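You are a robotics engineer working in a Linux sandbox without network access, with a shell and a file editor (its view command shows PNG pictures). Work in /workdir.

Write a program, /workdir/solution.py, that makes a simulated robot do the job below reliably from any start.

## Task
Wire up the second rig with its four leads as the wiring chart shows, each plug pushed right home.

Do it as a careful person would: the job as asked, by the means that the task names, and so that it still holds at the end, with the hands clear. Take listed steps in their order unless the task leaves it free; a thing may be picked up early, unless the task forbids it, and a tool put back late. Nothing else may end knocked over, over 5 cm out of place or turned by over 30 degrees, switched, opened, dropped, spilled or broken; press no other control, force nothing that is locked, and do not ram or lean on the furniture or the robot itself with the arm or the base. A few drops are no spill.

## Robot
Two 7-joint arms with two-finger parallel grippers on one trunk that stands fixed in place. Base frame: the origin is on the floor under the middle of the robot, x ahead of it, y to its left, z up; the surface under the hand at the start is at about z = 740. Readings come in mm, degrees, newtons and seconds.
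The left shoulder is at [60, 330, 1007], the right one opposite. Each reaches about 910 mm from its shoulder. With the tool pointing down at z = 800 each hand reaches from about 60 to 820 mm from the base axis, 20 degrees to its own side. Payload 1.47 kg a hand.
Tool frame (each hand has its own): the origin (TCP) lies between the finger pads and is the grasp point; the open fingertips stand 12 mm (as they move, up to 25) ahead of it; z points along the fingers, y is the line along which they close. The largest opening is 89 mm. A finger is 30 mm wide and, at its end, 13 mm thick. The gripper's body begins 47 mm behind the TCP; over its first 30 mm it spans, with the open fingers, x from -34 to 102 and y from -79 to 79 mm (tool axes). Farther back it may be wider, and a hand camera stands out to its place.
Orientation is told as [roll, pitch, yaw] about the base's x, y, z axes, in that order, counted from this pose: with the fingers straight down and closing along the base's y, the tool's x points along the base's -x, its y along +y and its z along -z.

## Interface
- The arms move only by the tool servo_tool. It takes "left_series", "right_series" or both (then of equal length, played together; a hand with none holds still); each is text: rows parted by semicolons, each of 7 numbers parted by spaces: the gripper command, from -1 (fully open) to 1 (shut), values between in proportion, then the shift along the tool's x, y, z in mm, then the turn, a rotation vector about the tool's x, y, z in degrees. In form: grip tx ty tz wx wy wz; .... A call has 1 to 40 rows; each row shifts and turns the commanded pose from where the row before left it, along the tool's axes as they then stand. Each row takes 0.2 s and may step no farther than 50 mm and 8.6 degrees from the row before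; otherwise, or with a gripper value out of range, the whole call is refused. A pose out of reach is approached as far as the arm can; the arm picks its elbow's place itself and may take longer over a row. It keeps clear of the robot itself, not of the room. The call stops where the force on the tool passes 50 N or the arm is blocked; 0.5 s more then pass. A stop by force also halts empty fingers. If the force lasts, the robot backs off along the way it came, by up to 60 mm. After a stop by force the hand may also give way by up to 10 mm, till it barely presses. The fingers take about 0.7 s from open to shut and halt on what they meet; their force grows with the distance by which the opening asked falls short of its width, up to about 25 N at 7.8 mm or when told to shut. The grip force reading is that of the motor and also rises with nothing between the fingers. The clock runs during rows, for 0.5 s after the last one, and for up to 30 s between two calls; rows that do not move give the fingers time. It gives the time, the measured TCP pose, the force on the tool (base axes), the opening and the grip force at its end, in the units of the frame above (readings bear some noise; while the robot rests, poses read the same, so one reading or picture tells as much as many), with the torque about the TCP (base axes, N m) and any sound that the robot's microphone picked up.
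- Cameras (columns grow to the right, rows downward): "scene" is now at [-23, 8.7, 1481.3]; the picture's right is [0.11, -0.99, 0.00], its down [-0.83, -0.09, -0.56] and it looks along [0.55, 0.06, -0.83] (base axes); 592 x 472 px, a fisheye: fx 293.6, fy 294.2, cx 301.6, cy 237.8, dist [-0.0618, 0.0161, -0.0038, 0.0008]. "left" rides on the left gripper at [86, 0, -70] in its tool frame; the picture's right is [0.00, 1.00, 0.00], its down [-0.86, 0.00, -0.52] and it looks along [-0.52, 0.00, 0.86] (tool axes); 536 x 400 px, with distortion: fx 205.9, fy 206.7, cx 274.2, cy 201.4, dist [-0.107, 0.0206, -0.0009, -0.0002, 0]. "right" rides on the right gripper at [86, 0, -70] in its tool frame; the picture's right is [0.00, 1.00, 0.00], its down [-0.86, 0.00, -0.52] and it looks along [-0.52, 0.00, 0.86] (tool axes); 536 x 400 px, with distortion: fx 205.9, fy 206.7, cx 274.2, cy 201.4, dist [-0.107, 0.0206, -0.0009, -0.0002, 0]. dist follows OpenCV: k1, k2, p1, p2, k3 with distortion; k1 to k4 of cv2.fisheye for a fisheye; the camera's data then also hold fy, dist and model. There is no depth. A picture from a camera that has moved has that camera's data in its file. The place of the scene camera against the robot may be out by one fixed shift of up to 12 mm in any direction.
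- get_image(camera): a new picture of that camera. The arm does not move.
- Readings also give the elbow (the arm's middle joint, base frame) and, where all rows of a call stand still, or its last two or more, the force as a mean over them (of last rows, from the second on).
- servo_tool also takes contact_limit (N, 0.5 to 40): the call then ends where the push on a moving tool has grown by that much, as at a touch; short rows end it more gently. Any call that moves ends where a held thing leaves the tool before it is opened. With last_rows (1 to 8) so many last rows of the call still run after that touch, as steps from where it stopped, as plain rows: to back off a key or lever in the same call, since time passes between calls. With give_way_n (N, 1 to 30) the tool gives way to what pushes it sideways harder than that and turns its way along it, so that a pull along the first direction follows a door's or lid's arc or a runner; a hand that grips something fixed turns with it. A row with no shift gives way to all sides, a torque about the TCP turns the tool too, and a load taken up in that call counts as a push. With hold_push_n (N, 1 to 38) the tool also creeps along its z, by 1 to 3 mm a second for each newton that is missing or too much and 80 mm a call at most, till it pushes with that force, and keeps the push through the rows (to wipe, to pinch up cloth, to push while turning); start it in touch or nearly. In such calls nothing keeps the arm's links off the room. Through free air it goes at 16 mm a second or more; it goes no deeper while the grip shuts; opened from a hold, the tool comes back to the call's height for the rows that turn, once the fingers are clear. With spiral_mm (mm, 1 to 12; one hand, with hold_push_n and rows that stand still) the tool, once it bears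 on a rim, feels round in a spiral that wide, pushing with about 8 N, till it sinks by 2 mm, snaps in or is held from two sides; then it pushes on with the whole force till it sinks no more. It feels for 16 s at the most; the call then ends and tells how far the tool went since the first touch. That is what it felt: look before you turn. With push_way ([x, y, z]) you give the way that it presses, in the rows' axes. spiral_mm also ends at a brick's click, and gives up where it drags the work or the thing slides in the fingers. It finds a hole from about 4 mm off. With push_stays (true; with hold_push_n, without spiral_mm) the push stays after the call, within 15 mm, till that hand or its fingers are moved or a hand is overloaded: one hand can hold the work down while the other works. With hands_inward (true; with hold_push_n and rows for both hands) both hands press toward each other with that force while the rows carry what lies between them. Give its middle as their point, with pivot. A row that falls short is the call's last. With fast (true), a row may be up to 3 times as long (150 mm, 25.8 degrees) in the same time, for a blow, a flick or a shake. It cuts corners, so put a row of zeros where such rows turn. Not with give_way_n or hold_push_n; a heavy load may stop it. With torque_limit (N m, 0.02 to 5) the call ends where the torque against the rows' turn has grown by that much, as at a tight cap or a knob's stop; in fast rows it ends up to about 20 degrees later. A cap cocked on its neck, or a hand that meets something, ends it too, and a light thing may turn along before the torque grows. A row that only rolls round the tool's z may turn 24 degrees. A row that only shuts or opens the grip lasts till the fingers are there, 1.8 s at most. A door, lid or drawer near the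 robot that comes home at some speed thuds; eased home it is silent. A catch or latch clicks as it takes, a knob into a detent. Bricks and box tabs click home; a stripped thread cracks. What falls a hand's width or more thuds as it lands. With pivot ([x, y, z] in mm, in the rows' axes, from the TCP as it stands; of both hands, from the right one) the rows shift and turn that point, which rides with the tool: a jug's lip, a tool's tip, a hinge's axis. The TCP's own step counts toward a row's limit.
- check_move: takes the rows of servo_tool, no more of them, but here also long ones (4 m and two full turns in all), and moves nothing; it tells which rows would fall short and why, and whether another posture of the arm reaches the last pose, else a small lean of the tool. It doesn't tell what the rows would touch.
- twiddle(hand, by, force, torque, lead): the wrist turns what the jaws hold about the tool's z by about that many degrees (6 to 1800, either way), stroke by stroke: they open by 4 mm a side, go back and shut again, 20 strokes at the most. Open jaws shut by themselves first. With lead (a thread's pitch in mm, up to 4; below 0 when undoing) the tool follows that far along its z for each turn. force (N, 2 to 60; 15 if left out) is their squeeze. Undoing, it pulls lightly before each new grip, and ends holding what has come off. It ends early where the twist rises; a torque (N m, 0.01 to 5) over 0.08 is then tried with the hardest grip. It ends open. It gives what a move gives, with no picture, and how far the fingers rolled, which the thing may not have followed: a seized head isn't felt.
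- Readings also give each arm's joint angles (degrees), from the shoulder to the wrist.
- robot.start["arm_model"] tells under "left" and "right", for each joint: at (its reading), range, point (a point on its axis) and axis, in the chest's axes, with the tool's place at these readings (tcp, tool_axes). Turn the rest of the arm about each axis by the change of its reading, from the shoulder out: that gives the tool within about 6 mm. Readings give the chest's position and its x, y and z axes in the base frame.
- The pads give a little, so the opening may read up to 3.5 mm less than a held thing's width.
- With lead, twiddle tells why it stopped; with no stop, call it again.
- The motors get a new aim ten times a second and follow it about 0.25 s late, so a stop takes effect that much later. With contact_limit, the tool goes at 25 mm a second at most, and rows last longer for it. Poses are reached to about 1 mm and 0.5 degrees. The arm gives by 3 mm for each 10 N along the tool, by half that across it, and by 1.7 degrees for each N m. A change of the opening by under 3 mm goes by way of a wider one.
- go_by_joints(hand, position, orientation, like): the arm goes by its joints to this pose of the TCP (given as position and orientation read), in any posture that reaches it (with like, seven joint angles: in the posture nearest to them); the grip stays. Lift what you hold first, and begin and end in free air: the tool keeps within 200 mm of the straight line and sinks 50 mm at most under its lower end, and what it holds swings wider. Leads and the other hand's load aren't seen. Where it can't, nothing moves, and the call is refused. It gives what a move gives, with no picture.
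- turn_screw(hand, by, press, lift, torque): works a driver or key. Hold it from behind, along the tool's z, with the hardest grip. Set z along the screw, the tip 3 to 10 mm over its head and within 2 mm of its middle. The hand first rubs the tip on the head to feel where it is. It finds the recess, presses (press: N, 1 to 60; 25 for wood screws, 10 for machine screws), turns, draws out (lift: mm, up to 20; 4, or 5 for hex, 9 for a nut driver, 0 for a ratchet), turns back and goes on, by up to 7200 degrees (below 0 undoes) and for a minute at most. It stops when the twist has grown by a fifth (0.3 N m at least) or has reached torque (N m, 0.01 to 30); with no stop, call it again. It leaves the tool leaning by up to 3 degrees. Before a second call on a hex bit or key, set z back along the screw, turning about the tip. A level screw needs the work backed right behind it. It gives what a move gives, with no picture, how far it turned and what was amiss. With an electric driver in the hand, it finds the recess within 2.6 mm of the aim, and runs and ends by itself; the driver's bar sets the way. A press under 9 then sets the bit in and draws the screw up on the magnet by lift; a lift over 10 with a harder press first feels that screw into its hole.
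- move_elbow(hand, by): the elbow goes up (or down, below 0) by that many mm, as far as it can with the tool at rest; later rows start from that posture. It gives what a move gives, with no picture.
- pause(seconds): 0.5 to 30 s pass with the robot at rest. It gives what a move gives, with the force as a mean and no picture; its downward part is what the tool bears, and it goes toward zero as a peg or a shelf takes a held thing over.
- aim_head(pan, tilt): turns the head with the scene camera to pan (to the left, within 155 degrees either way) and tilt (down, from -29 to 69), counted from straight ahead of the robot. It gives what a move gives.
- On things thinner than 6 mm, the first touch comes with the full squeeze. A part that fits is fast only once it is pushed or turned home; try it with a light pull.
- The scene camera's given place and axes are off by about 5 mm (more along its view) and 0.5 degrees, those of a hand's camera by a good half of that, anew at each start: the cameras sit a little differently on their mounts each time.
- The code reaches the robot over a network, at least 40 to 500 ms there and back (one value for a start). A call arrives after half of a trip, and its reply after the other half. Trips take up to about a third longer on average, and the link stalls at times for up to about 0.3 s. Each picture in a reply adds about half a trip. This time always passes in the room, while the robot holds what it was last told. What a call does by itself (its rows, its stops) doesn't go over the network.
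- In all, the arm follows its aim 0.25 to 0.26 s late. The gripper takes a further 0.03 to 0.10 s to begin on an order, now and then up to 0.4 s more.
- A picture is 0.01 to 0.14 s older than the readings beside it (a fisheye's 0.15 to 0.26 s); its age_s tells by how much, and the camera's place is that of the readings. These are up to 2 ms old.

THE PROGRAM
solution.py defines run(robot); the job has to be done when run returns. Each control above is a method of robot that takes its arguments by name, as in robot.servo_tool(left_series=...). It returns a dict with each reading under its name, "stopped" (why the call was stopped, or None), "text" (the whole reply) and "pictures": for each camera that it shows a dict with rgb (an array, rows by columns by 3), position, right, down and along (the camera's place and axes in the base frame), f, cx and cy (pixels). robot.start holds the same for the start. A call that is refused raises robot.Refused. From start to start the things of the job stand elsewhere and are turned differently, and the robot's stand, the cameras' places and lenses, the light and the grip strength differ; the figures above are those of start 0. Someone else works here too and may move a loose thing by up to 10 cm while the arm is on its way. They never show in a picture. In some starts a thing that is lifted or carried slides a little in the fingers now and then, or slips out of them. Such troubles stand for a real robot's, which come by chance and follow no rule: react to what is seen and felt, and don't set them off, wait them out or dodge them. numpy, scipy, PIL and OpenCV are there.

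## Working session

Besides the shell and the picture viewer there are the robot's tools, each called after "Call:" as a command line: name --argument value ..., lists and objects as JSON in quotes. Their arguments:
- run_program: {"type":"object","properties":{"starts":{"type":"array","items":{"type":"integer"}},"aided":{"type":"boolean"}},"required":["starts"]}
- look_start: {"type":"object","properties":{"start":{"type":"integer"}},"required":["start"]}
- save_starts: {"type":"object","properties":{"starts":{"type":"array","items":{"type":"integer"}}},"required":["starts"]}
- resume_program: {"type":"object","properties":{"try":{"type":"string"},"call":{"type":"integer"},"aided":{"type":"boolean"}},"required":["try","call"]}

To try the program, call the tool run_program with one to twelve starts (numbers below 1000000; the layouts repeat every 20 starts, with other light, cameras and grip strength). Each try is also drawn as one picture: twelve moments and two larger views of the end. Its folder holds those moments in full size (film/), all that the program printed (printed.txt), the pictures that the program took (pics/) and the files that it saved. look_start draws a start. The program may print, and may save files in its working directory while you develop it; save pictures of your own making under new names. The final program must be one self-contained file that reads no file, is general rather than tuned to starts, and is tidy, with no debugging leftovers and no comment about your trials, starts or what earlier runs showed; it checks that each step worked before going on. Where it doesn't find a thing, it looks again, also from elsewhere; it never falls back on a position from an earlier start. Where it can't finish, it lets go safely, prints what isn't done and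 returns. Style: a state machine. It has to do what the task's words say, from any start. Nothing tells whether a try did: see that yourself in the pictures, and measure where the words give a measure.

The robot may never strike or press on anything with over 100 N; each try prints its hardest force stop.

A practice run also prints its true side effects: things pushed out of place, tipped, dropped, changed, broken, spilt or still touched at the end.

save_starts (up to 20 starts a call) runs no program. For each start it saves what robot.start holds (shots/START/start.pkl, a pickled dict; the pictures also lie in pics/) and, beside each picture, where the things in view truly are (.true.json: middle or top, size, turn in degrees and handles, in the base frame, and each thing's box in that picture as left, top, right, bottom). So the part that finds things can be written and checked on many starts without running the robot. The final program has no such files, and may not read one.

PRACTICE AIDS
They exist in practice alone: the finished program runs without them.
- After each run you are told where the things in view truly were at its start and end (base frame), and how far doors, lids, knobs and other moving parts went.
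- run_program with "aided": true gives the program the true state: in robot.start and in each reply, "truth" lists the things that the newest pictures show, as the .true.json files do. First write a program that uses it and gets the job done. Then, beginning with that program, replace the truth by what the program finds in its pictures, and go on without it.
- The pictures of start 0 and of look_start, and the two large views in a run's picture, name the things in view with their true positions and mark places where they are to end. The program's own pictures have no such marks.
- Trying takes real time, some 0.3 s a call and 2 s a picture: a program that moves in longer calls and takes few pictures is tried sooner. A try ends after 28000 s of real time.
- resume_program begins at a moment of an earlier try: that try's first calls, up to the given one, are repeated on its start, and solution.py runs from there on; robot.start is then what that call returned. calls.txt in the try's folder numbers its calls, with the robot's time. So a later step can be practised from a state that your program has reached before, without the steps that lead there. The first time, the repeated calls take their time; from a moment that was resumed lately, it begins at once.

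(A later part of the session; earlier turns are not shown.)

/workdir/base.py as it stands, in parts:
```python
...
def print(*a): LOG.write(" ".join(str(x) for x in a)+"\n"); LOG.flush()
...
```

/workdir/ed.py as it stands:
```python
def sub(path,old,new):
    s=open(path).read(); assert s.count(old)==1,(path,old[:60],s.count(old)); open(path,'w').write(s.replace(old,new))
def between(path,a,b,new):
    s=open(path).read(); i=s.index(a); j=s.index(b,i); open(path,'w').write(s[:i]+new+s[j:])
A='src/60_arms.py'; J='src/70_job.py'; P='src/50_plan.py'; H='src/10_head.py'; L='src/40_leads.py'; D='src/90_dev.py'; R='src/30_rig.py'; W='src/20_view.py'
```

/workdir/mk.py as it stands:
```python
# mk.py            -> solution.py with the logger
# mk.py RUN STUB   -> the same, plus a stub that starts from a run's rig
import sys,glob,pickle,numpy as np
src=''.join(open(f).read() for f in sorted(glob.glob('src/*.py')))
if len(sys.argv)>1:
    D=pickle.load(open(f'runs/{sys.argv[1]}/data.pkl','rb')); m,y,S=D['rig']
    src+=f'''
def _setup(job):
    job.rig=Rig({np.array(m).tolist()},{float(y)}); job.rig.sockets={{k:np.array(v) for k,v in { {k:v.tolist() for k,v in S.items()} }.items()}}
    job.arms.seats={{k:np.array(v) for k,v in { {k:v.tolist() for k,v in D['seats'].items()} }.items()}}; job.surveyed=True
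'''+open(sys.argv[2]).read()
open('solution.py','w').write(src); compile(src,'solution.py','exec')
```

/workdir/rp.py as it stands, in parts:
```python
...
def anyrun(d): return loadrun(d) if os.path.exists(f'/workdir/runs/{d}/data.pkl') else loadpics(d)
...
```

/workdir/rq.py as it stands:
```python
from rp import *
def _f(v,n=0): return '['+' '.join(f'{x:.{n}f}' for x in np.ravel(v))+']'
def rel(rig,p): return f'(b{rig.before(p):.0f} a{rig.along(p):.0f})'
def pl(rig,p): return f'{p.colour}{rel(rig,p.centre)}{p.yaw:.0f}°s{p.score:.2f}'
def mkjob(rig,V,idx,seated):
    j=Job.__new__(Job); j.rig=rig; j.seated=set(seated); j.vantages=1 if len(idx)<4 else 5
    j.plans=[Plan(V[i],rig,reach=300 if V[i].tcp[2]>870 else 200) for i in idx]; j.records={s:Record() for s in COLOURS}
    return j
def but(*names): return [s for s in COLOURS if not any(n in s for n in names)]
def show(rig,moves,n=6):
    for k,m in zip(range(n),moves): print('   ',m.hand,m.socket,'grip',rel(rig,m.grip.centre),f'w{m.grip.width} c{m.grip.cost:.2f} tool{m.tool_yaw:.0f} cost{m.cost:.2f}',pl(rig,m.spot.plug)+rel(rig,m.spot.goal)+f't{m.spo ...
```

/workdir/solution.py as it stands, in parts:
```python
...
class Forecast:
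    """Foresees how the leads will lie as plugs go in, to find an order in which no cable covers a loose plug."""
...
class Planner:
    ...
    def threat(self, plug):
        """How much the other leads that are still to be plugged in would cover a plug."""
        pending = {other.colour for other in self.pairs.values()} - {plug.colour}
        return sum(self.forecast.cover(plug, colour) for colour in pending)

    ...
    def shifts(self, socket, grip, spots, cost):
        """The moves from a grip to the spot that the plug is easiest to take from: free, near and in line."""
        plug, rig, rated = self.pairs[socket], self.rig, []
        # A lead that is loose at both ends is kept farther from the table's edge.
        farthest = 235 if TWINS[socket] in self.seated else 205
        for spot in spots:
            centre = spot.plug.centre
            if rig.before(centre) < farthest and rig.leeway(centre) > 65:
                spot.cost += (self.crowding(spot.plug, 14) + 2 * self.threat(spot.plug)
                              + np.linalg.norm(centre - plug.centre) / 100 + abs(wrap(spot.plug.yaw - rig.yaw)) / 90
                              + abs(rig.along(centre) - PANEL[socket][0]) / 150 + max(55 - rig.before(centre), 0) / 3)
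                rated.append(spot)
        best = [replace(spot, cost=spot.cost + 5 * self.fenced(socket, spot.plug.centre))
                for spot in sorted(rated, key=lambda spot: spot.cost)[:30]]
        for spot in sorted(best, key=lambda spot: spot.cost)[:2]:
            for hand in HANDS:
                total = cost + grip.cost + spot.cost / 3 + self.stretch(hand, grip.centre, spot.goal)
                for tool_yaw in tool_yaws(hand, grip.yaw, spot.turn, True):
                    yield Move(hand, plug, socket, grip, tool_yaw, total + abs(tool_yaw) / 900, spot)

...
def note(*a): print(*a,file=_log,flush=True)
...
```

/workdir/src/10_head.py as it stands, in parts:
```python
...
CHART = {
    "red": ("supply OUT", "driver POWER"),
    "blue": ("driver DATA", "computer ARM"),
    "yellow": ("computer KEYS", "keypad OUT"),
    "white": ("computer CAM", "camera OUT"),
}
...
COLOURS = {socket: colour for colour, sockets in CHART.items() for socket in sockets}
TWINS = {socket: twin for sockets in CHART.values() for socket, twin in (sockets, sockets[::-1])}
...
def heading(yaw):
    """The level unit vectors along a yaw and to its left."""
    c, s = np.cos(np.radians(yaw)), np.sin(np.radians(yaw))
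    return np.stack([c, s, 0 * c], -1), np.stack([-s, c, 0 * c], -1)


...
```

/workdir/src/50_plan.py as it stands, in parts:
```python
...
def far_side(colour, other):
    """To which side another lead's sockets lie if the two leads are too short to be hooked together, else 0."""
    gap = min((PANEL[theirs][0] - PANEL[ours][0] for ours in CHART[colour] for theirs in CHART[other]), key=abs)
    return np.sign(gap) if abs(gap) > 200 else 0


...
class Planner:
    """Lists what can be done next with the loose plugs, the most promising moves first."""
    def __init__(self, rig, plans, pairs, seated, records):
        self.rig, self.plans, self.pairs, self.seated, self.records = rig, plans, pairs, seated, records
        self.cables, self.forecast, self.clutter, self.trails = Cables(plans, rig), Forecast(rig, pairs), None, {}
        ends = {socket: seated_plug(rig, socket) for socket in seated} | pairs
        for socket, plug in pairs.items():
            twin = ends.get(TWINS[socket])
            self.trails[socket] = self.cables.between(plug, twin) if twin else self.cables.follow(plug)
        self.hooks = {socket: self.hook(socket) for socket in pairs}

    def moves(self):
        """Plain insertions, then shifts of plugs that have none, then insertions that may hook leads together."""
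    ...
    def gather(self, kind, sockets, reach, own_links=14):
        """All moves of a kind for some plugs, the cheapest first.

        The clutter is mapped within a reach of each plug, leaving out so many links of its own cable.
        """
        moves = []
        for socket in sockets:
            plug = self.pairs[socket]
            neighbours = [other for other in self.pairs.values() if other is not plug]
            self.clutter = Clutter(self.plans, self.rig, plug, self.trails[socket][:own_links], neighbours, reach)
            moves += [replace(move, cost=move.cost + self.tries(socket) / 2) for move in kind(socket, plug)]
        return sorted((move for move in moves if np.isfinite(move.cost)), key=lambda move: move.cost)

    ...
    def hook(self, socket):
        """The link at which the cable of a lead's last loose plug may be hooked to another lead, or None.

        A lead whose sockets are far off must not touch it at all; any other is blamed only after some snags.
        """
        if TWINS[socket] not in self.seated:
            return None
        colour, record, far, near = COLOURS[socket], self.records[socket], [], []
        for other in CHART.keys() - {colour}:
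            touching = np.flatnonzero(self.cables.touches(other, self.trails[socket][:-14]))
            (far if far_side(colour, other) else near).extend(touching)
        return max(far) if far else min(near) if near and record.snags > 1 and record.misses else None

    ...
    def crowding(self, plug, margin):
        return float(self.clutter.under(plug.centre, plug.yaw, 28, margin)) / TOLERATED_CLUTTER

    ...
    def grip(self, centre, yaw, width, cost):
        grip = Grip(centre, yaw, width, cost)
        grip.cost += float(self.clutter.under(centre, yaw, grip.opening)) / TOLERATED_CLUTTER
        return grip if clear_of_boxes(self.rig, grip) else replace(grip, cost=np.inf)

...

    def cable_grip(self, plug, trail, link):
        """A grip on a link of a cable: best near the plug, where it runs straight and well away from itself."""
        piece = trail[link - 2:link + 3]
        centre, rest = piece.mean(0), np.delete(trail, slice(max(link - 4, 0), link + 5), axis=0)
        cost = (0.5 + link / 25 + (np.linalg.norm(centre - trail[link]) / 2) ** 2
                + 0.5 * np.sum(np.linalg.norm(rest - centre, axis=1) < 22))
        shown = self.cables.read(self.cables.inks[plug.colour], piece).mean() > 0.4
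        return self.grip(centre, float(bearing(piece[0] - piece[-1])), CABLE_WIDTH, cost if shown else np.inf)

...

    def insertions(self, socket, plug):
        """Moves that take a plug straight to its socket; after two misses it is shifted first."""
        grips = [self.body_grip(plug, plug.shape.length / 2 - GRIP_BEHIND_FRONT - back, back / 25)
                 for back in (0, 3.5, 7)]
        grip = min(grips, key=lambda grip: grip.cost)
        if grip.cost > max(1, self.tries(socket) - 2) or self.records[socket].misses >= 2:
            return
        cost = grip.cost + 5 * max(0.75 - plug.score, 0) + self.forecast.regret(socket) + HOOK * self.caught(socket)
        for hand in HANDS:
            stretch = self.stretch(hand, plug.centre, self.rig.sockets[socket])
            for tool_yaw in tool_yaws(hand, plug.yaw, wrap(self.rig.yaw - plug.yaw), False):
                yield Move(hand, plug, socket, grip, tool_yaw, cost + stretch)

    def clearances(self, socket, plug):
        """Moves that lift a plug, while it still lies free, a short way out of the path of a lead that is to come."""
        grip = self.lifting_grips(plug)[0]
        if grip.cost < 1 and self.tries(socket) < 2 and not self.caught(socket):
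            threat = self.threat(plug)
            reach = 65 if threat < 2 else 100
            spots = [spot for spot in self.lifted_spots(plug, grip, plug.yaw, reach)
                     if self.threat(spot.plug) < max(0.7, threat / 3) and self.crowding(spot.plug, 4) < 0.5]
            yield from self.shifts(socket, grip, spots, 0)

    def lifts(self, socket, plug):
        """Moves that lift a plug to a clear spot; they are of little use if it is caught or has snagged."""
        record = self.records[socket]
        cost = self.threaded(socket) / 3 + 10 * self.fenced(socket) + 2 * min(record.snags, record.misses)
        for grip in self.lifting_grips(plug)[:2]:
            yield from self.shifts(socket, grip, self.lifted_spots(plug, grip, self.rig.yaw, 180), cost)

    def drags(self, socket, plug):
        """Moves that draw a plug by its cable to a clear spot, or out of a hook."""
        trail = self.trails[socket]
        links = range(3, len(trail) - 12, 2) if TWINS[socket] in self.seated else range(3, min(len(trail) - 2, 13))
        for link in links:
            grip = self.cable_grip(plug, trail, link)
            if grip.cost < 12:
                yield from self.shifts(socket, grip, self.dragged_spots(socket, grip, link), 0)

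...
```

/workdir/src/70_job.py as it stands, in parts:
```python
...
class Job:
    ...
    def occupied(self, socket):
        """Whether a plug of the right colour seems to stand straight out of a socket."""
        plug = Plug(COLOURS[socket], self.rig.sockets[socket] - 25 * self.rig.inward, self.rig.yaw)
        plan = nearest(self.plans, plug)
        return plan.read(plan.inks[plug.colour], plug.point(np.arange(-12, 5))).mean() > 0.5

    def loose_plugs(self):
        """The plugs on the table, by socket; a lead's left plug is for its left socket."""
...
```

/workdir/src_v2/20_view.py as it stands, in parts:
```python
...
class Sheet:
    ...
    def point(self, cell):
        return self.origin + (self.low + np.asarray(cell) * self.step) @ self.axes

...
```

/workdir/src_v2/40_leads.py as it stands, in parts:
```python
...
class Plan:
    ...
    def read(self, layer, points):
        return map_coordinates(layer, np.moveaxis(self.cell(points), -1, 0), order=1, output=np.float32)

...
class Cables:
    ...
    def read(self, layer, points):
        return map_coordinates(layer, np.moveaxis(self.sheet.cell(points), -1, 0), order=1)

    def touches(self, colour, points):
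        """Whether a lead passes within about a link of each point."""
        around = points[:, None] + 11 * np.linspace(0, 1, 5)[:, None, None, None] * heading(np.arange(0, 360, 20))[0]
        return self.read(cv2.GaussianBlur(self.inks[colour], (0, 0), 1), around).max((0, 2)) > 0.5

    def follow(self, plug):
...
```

View /workdir/v/a.png

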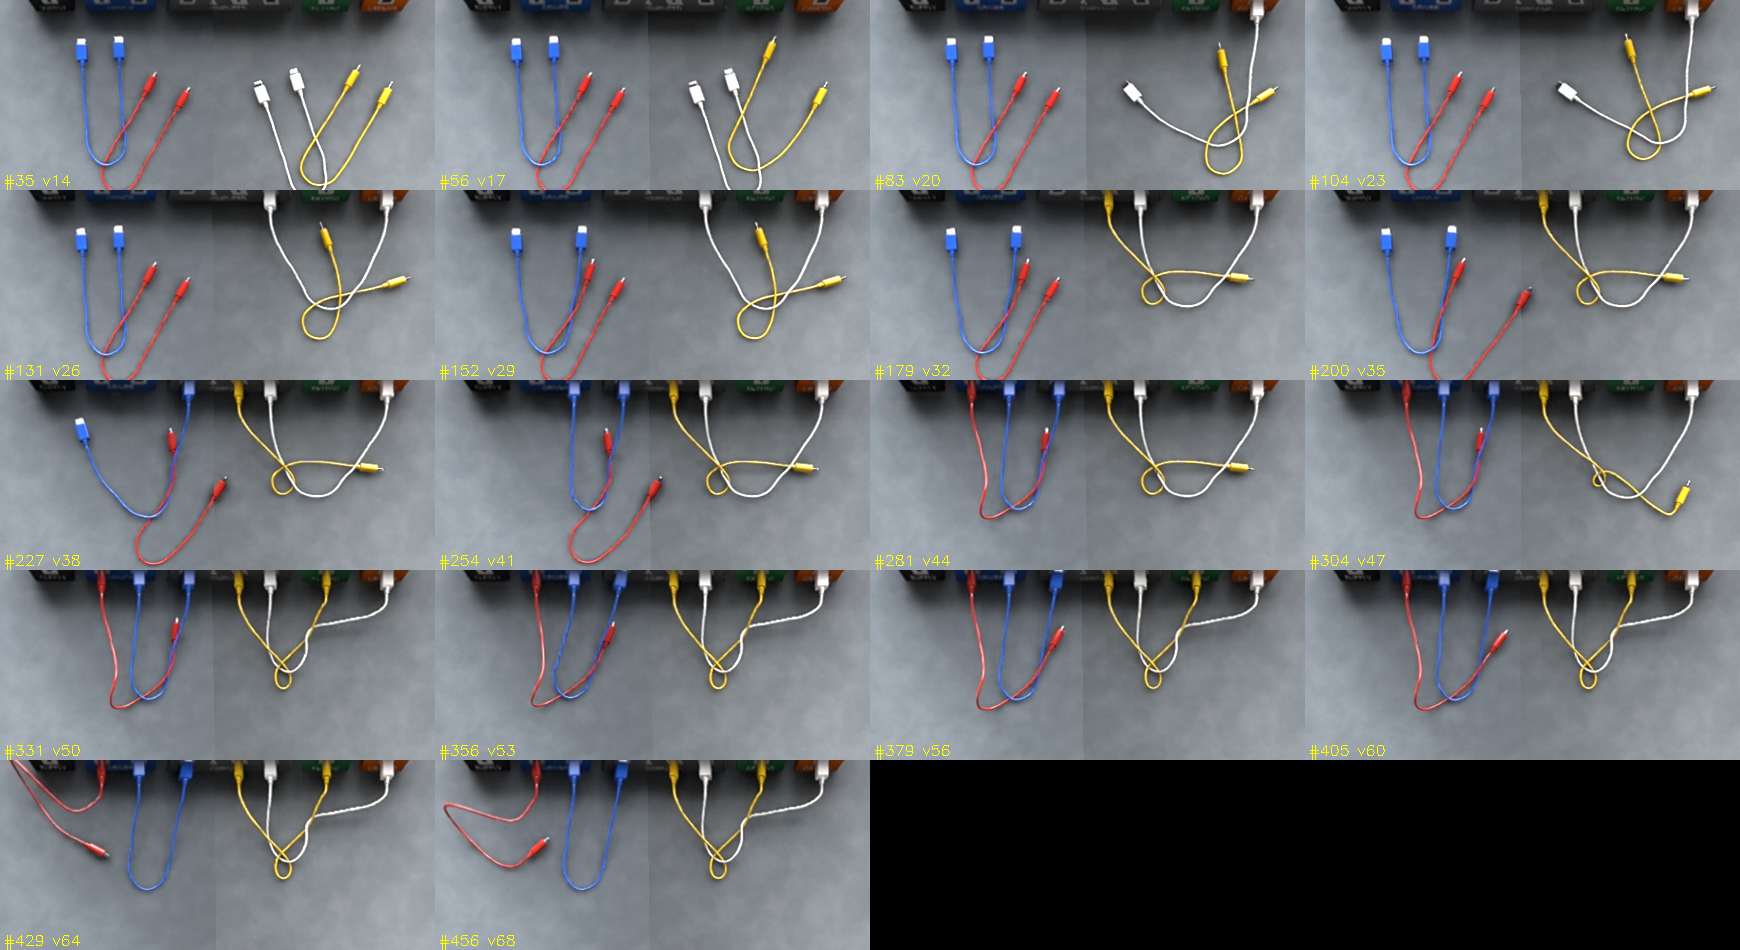

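```bash
cd /workdir; cat > e62.py <<'E'
from ed import *
sub(P,'''        self.hooks = {socket: self.hook(socket) for socket in pairs}
''','''        self.contacts = {socket: {other: self.cables.touches(other, trail) for other in CHART if other != COLOURS[socket]}
                         for socket, trail in self.trails.items()}
        self.hooks = {socket: self.hook(socket) for socket in pairs}
'''.replace("self.contacts = {socket: {other: self.cables.touches(other, trail) for other in CHART if other != COLOURS[socket]}\n                         for socket, trail in self.trails.items()}","self.contacts = {socket: self.cables.contacts(COLOURS[socket], self.trails[socket]) for socket in pairs}"))
sub(P,'''        for other in CHART.keys() - {colour}:
            touching = np.flatnonzero(self.cables.touches(other, self.trails[socket][:-14]))
            (far if far_side(colour, other) else near).extend(touching)
''','''        for other, touching in self.contacts[socket].items():
            (far if far_side(colour, other) else near).extend(np.flatnonzero(touching[:-14]))
''')
sub(L,'''    def touches(self, colour, points):
        """Whether a lead passes within about a link of each point."""
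        around = points[:, None] + 11 * np.linspace(0, 1, 5)[:, None, None, None] * heading(np.arange(0, 360, 20))[0]
        return self.read(cv2.GaussianBlur(self.inks[colour], (0, 0), 1), around).max((0, 2)) > 0.5
''','''    def contacts(self, colour, points):
        """For each of the other leads, whether it passes within about a link of each point of a cable."""
        around = points[:, None] + 11 * np.linspace(0, 1, 5)[:, None, None, None] * heading(np.arange(0, 360, 20))[0]
        return {other: self.read(cv2.GaussianBlur(ink, (0, 0), 1), around).max((0, 2)) > 0.5
                for other, ink in self.inks.items() if other != colour}
''')
between(P,'    def cable_grip(self','        shown = ','''    def cable_grip(self, socket, link):
        """A grip on a link of a cable: best near the plug, where it runs straight and alone."""
        trail, links = self.trails[socket], slice(link - 2, link + 3)
        piece = trail[links]
        centre, rest = piece.mean(0), np.delete(trail, slice(max(link - 4, 0), link + 5), axis=0)
        cost = (0.5 + link / 25 + (np.linalg.norm(centre - trail[link]) / 2) ** 2
                + 0.5 * np.sum(np.linalg.norm(rest - centre, axis=1) < 22)
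                + 4 * sum(touching[links].mean() for touching in self.contacts[socket].values()))
''')
sub(P,'self.cables.inks[plug.colour], piece)','self.cables.inks[COLOURS[socket]], piece)')
sub(P,'self.cable_grip(plug, trail, link)','self.cable_grip(socket, link)')
sub(P,'''    def drags(self, socket, plug):
        """Moves that draw a plug by its cable to a clear spot, or out of a hook."""
        trail = self.trails[socket]
        links = range(3, len(trail) - 12, 2) if TWINS[socket] in self.seated else range(3, min(len(trail) - 2, 13))
        for link in links:
''','''    def drags(self, socket):
        """Moves that draw a plug by its cable to a clear spot, or out of a hook."""
        length = len(self.trails[socket])
        for link in range(3, length - 12, 2) if TWINS[socket] in self.seated else range(3, min(length - 2, 13)):
''')
sub(P,'for move in kind(socket, plug)]','for move in kind(socket)]')
sub(P,'''    def insertions(self, socket, plug):
        """Moves that take a plug straight to its socket; after two misses it is shifted first."""
''','''    def insertions(self, socket):
        """Moves that take a plug straight to its socket; after two misses it is shifted first."""
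        plug = self.pairs[socket]
''')
sub(P,'''    def clearances(self, socket, plug):
        """Moves that lift a plug, while it still lies free, a short way out of the path of a lead that is to come."""
''','''    def clearances(self, socket):
        """Moves that lift a plug, while it still lies free, a short way out of the path of a lead that is to come."""
        plug = self.pairs[socket]
''')
sub(P,'''    def lifts(self, socket, plug):
        """Moves that lift a plug to a clear spot; they are of little use if it is caught or has snagged."""
        record = self.records[socket]
''','''    def lifts(self, socket):
        """Moves that lift a plug to a clear spot; they are of little use if it is caught or has snagged."""
        plug, record = self.pairs[socket], self.records[socket]
''')
E
python3 e62.py; python3 final.py; cat > t54.py <<'E'
from t42 import *
for d,vi in [('031_start955391',50),('030_start905524',41),('030_start196351',None),('029_start26311',50),('029_start80214',45)]:
    if vi is None: continue
    rig,V=anyrun(d); j=mkjob(rig,V,[vi,vi+1],[]); j.seated={s for s in COLOURS if j.occupied(s)}
    pairs=j.loose_plugs(); P=Planner(rig,j.plans,pairs,j.seated,j.records); print(d,vi,[pl(rig,p) for p in pairs.values()])
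    seen=set(); out=[]
    for m in P.moves():
        k=tuple(np.round(m.grip.centre))
        if k not in seen: seen.add(k); out.append(m)
    show(rig,out,5)
E
python3 t54.py
```

```text
1604 lines
031_start955391 50 ['red(b81 a68)-5°s0.68']
    left supply OUT grip (b95 a69) w12 c2.20 tool-5 cost23.46 red(b111 a23)0°s1.00(b125 a23)t5
    left supply OUT grip (b166 a167) w3.5 c1.60 tool-14 cost23.84 red(b106 a76)-31°s1.00(b103 a232)t21
    left supply OUT grip (b154 a82) w3.5 c2.35 tool149 cost23.86 red(b194 a169)-49°s1.00(b237 a230)t-44
    left supply OUT grip (b182 a170) w3.5 c1.78 tool-10 cost23.99 red(b105 a81)-32°s1.00(b137 a224)t-12
    left supply OUT grip (b151 a164) w3.5 c1.78 tool-5 cost24.03 red(b105 a78)-33°s1.00(b87 a254)t49
030_start905524 41 ['yellow(b39 a-245)-16°s0.90']
    left keypad OUT grip (b181 a-145) w3.5 c5.80 tool87 cost27.36 yellow(b113 a-139)-84°s1.00(b66 a31)t-60
    left keypad OUT grip (b180 a-160) w3.5 c6.54 tool108 cost28.30 yellow(b118 a-152)-79°s1.00(b94 a10)t-66
    left keypad OUT grip (b126 a-97) w3.5 c5.50 tool27 cost29.86 yellow(b97 a-209)-49°s1.00(b85 a27)t38
    right keypad OUT grip (b109 a-219) w3.5 c9.24 tool-28 cost30.33 yellow(b70 a-185)-75°s1.00(b85 a-112)t-59
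    left keypad OUT grip (b177 a-131) w3.5 c9.03 tool64 cost30.46 yellow(b116 a-147)-75°s1.00(b94 a40)t-36
029_start26311 50 ['red(b89 a59)-16°s0.60']
    left supply OUT grip (b194 a159) w3.5 c1.44 tool108 cost23.97 red(b116 a73)-36°s1.00(b171 a204)t-29
    left supply OUT grip (b166 a102) w3.5 c2.54 tool122 cost24.01 red(b153 a185)-65°s1.00(b171 a272)t-49
    left supply OUT grip (b168 a173) w3.5 c1.50 tool-20 cost24.03 red(b108 a75)-40°s1.00(b115 a218)t-2
    left supply OUT grip (b153 a169) w3.5 c1.83 tool-9 cost24.35 red(b112 a72)-40°s1.00(b97 a239)t40
    left supply OUT grip (b137 a168) w3.5 c1.66 tool2 cost24.36 red(b113 a75)-45°s1.00(b62 a249)t49
029_start80214 45 ['red(b86 a-50)-69°s0.78', 'yellow(b149 a-123)-127°s0.80', 'white(b136 a-10)69°s0.97']
    left driver POWER grip (b135 a87) w3.5 c1.10 tool118 cost23.29 red(b97 a165)-99°s1.00(b66 a306)t-36
    left driver POWER grip (b144 a147) w3.5 c1.48 tool73 cost23.51 red(b117 a87)-84°s1.00(b101 a291)t-21
    left driver POWER grip (b138 a162) w3.5 c1.64 tool63 cost23.65 red(b121 a87)-83°s1.00(b108 a309)t-4
    left driver POWER grip (b108 a8) w3.5 c2.54 tool-69 cost24.21 red(b207 a143)-54°s1.00(b243 a194)t16
    left driver POWER grip (b113 a25) w3.5 c2.58 tool106 cost24.27 red(b192 a153)-59°s1.00(b233 a221)t11
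```

```bash
cd /workdir; cat > t55.py <<'E'
from t42 import *
for d,vi in [('031_start955391',50),('029_start26311',50)]:
    rig,V=anyrun(d); j=mkjob(rig,V,[vi,vi+1],[]); j.seated={s for s in COLOURS if j.occupied(s)}
    pairs=j.loose_plugs(); P=Planner(rig,j.plans,pairs,j.seated,j.records); print(d,vi,[pl(rig,p) for p in pairs.values()])
    seen=set(); out=[]
    for m in P.moves():
        k=tuple(np.round(m.grip.centre))
        if k not in seen: seen.add(k); out.append(m)
    for m in out[:9]:
        show(rig,[m],1); print('        spot cost %.1f crowd14 %.1f crowd0 %.1f'%(m.spot.cost,P.crowding(m.spot.plug,14),P.crowding(m.spot.plug,0)))
E
python3 t55.py
```

```text
031_start955391 50 ['red(b81 a68)-5°s0.68']
    left supply OUT grip (b95 a69) w12 c2.20 tool-5 cost23.46 red(b111 a23)0°s1.00(b125 a23)t5
        spot cost 2.2 crowd14 0.1 crowd0 0.0
    left supply OUT grip (b166 a167) w3.5 c1.60 tool-14 cost23.84 red(b106 a76)-31°s1.00(b103 a232)t21
        spot cost 5.4 crowd14 3.6 crowd0 3.2
    left supply OUT grip (b154 a82) w3.5 c2.35 tool149 cost23.86 red(b194 a169)-49°s1.00(b237 a230)t-44
        spot cost 2.7 crowd14 0.0 crowd0 0.0
    left supply OUT grip (b182 a170) w3.5 c1.78 tool-10 cost23.99 red(b105 a81)-32°s1.00(b137 a224)t-12
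        spot cost 5.4 crowd14 3.6 crowd0 3.3
    left supply OUT grip (b151 a164) w3.5 c1.78 tool-5 cost24.03 red(b105 a78)-33°s1.00(b87 a254)t49
        spot cost 5.4 crowd14 3.5 crowd0 3.3
    left supply OUT grip (b102 a70) w12 c3.08 tool-5 cost24.33 red(b111 a23)0°s1.00(b132 a23)t5
        spot cost 2.2 crowd14 0.1 crowd0 0.0
    left supply OUT grip (b140 a75) w3.5 c2.93 tool-19 cost24.35 red(b131 a36)52°s1.00(b169 a-10)t57
        spot cost 2.7 crowd14 0.0 crowd0 0.0
    left supply OUT grip (b135 a165) w3.5 c1.86 tool6 cost24.43 red(b101 a78)-36°s1.00(b66 a250)t50
        spot cost 6.3 crowd14 4.5 crowd0 3.0
    left supply OUT grip (b201 a144) w3.5 c2.47 tool111 cost24.56 red(b135 a172)-102°s1.00(b69 a308)t-67
        spot cost 4.6 crowd14 1.7 crowd0 0.0
029_start26311 50 ['red(b89 a59)-16°s0.60']
    left supply OUT grip (b194 a159) w3.5 c1.44 tool108 cost23.97 red(b116 a73)-36°s1.00(b171 a204)t-29
        spot cost 6.1 crowd14 4.1 crowd0 2.7
    left supply OUT grip (b166 a102) w3.5 c2.54 tool122 cost24.01 red(b153 a185)-65°s1.00(b171 a272)t-49
        spot cost 2.7 crowd14 0.1 crowd0 0.0
    left supply OUT grip (b168 a173) w3.5 c1.50 tool-20 cost24.03 red(b108 a75)-40°s1.00(b115 a218)t-2
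        spot cost 6.3 crowd14 4.3 crowd0 3.1
    left supply OUT grip (b153 a169) w3.5 c1.83 tool-9 cost24.35 red(b112 a72)-40°s1.00(b97 a239)t40
        spot cost 6.3 crowd14 4.3 crowd0 3.0
    left supply OUT grip (b137 a168) w3.5 c1.66 tool2 cost24.36 red(b113 a75)-45°s1.00(b62 a249)t49
        spot cost 6.7 crowd14 4.7 crowd0 2.8
    left supply OUT grip (b96 a61) w12 c3.40 tool-16 cost24.67 red(b119 a14)0°s1.00(b126 a14)t16
        spot cost 2.2 crowd14 0.0 crowd0 0.0
    left supply OUT grip (b103 a63) w12 c3.42 tool-16 cost24.68 red(b119 a14)0°s1.00(b133 a14)t16
        spot cost 2.2 crowd14 0.0 crowd0 0.0
    left supply OUT grip (b121 a169) w3.5 c1.67 tool8 cost25.03 red(b102 a67)-31°s1.00(b66 a212)t31
        spot cost 8.6 crowd14 6.8 crowd0 3.2
    left supply OUT grip (b131 a72) w3.5 c4.31 tool158 cost25.90 red(b115 a177)-92°s1.00(b112 a220)t-77
        spot cost 2.8 crowd14 0.0 crowd0 0.0
```

```bash
cd /workdir; cat > e63.py <<'E'
from ed import *
sub(P,'''                spot.cost += (self.crowding(spot.plug, 14) + 2 * self.threat(spot.plug)
''','''                spot.cost += (1.5 * self.crowding(spot.plug, 0) + self.crowding(spot.plug, 14)
                              + 2 * self.threat(spot.plug)
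''')
E
python3 e63.py; python3 t54.py | cut -c1-110 | head -12; python3 final.py; python3 mk.py; cat > stubs/noise.py <<'E'

import os as _os
_rng=np.random.default_rng(int.from_bytes(_os.urandom(4),'little')); _noise={s:_rng.uniform(0,8) for s in COLOURS}
note('NOISE',_noise)
_regret=Forecast.regret
Forecast.regret=lambda f,s:(lambda r:r*(r>15)+_noise[s])(_regret(f,s))
Forecast.threats=lambda f,s:{}
E
cat stubs/noise.py >> solution.py
```

```text
031_start955391 50 ['red(b81 a68)-5°s0.68']
    left supply OUT grip (b95 a69) w12 c2.20 tool-5 cost23.46 red(b111 a23)0°s1.00(b125 a23)t5
    left supply OUT grip (b154 a82) w3.5 c2.35 tool149 cost23.86 red(b194 a169)-49°s1.00(b237 a230)t-44
    left supply OUT grip (b102 a70) w12 c3.08 tool-5 cost24.33 red(b111 a23)0°s1.00(b132 a23)t5
    left supply OUT grip (b140 a75) w3.5 c2.93 tool-19 cost24.35 red(b131 a36)52°s1.00(b169 a-10)t57
    left supply OUT grip (b166 a167) w3.5 c1.60 tool-14 cost24.52 red(b125 a102)-69°s1.00(b61 a274)t23
030_start905524 41 ['yellow(b39 a-245)-16°s0.90']
    left keypad OUT grip (b181 a-145) w3.5 c5.80 tool87 cost27.36 yellow(b113 a-139)-84°s1.00(b66 a31)t-60
    left keypad OUT grip (b180 a-160) w3.5 c6.54 tool108 cost28.30 yellow(b118 a-152)-79°s1.00(b94 a10)t-66
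    right keypad OUT grip (b109 a-219) w3.5 c9.24 tool-28 cost30.33 yellow(b70 a-185)-75°s1.00(b85 a-112)t-59
    left keypad OUT grip (b177 a-131) w3.5 c9.03 tool64 cost30.46 yellow(b116 a-147)-75°s1.00(b94 a40)t-36
    right keypad OUT grip (b173 a-172) w3.5 c8.93 tool-54 cost30.49 yellow(b116 a-149)-82°s1.00(b94 a0)t-72
1605 lines
```

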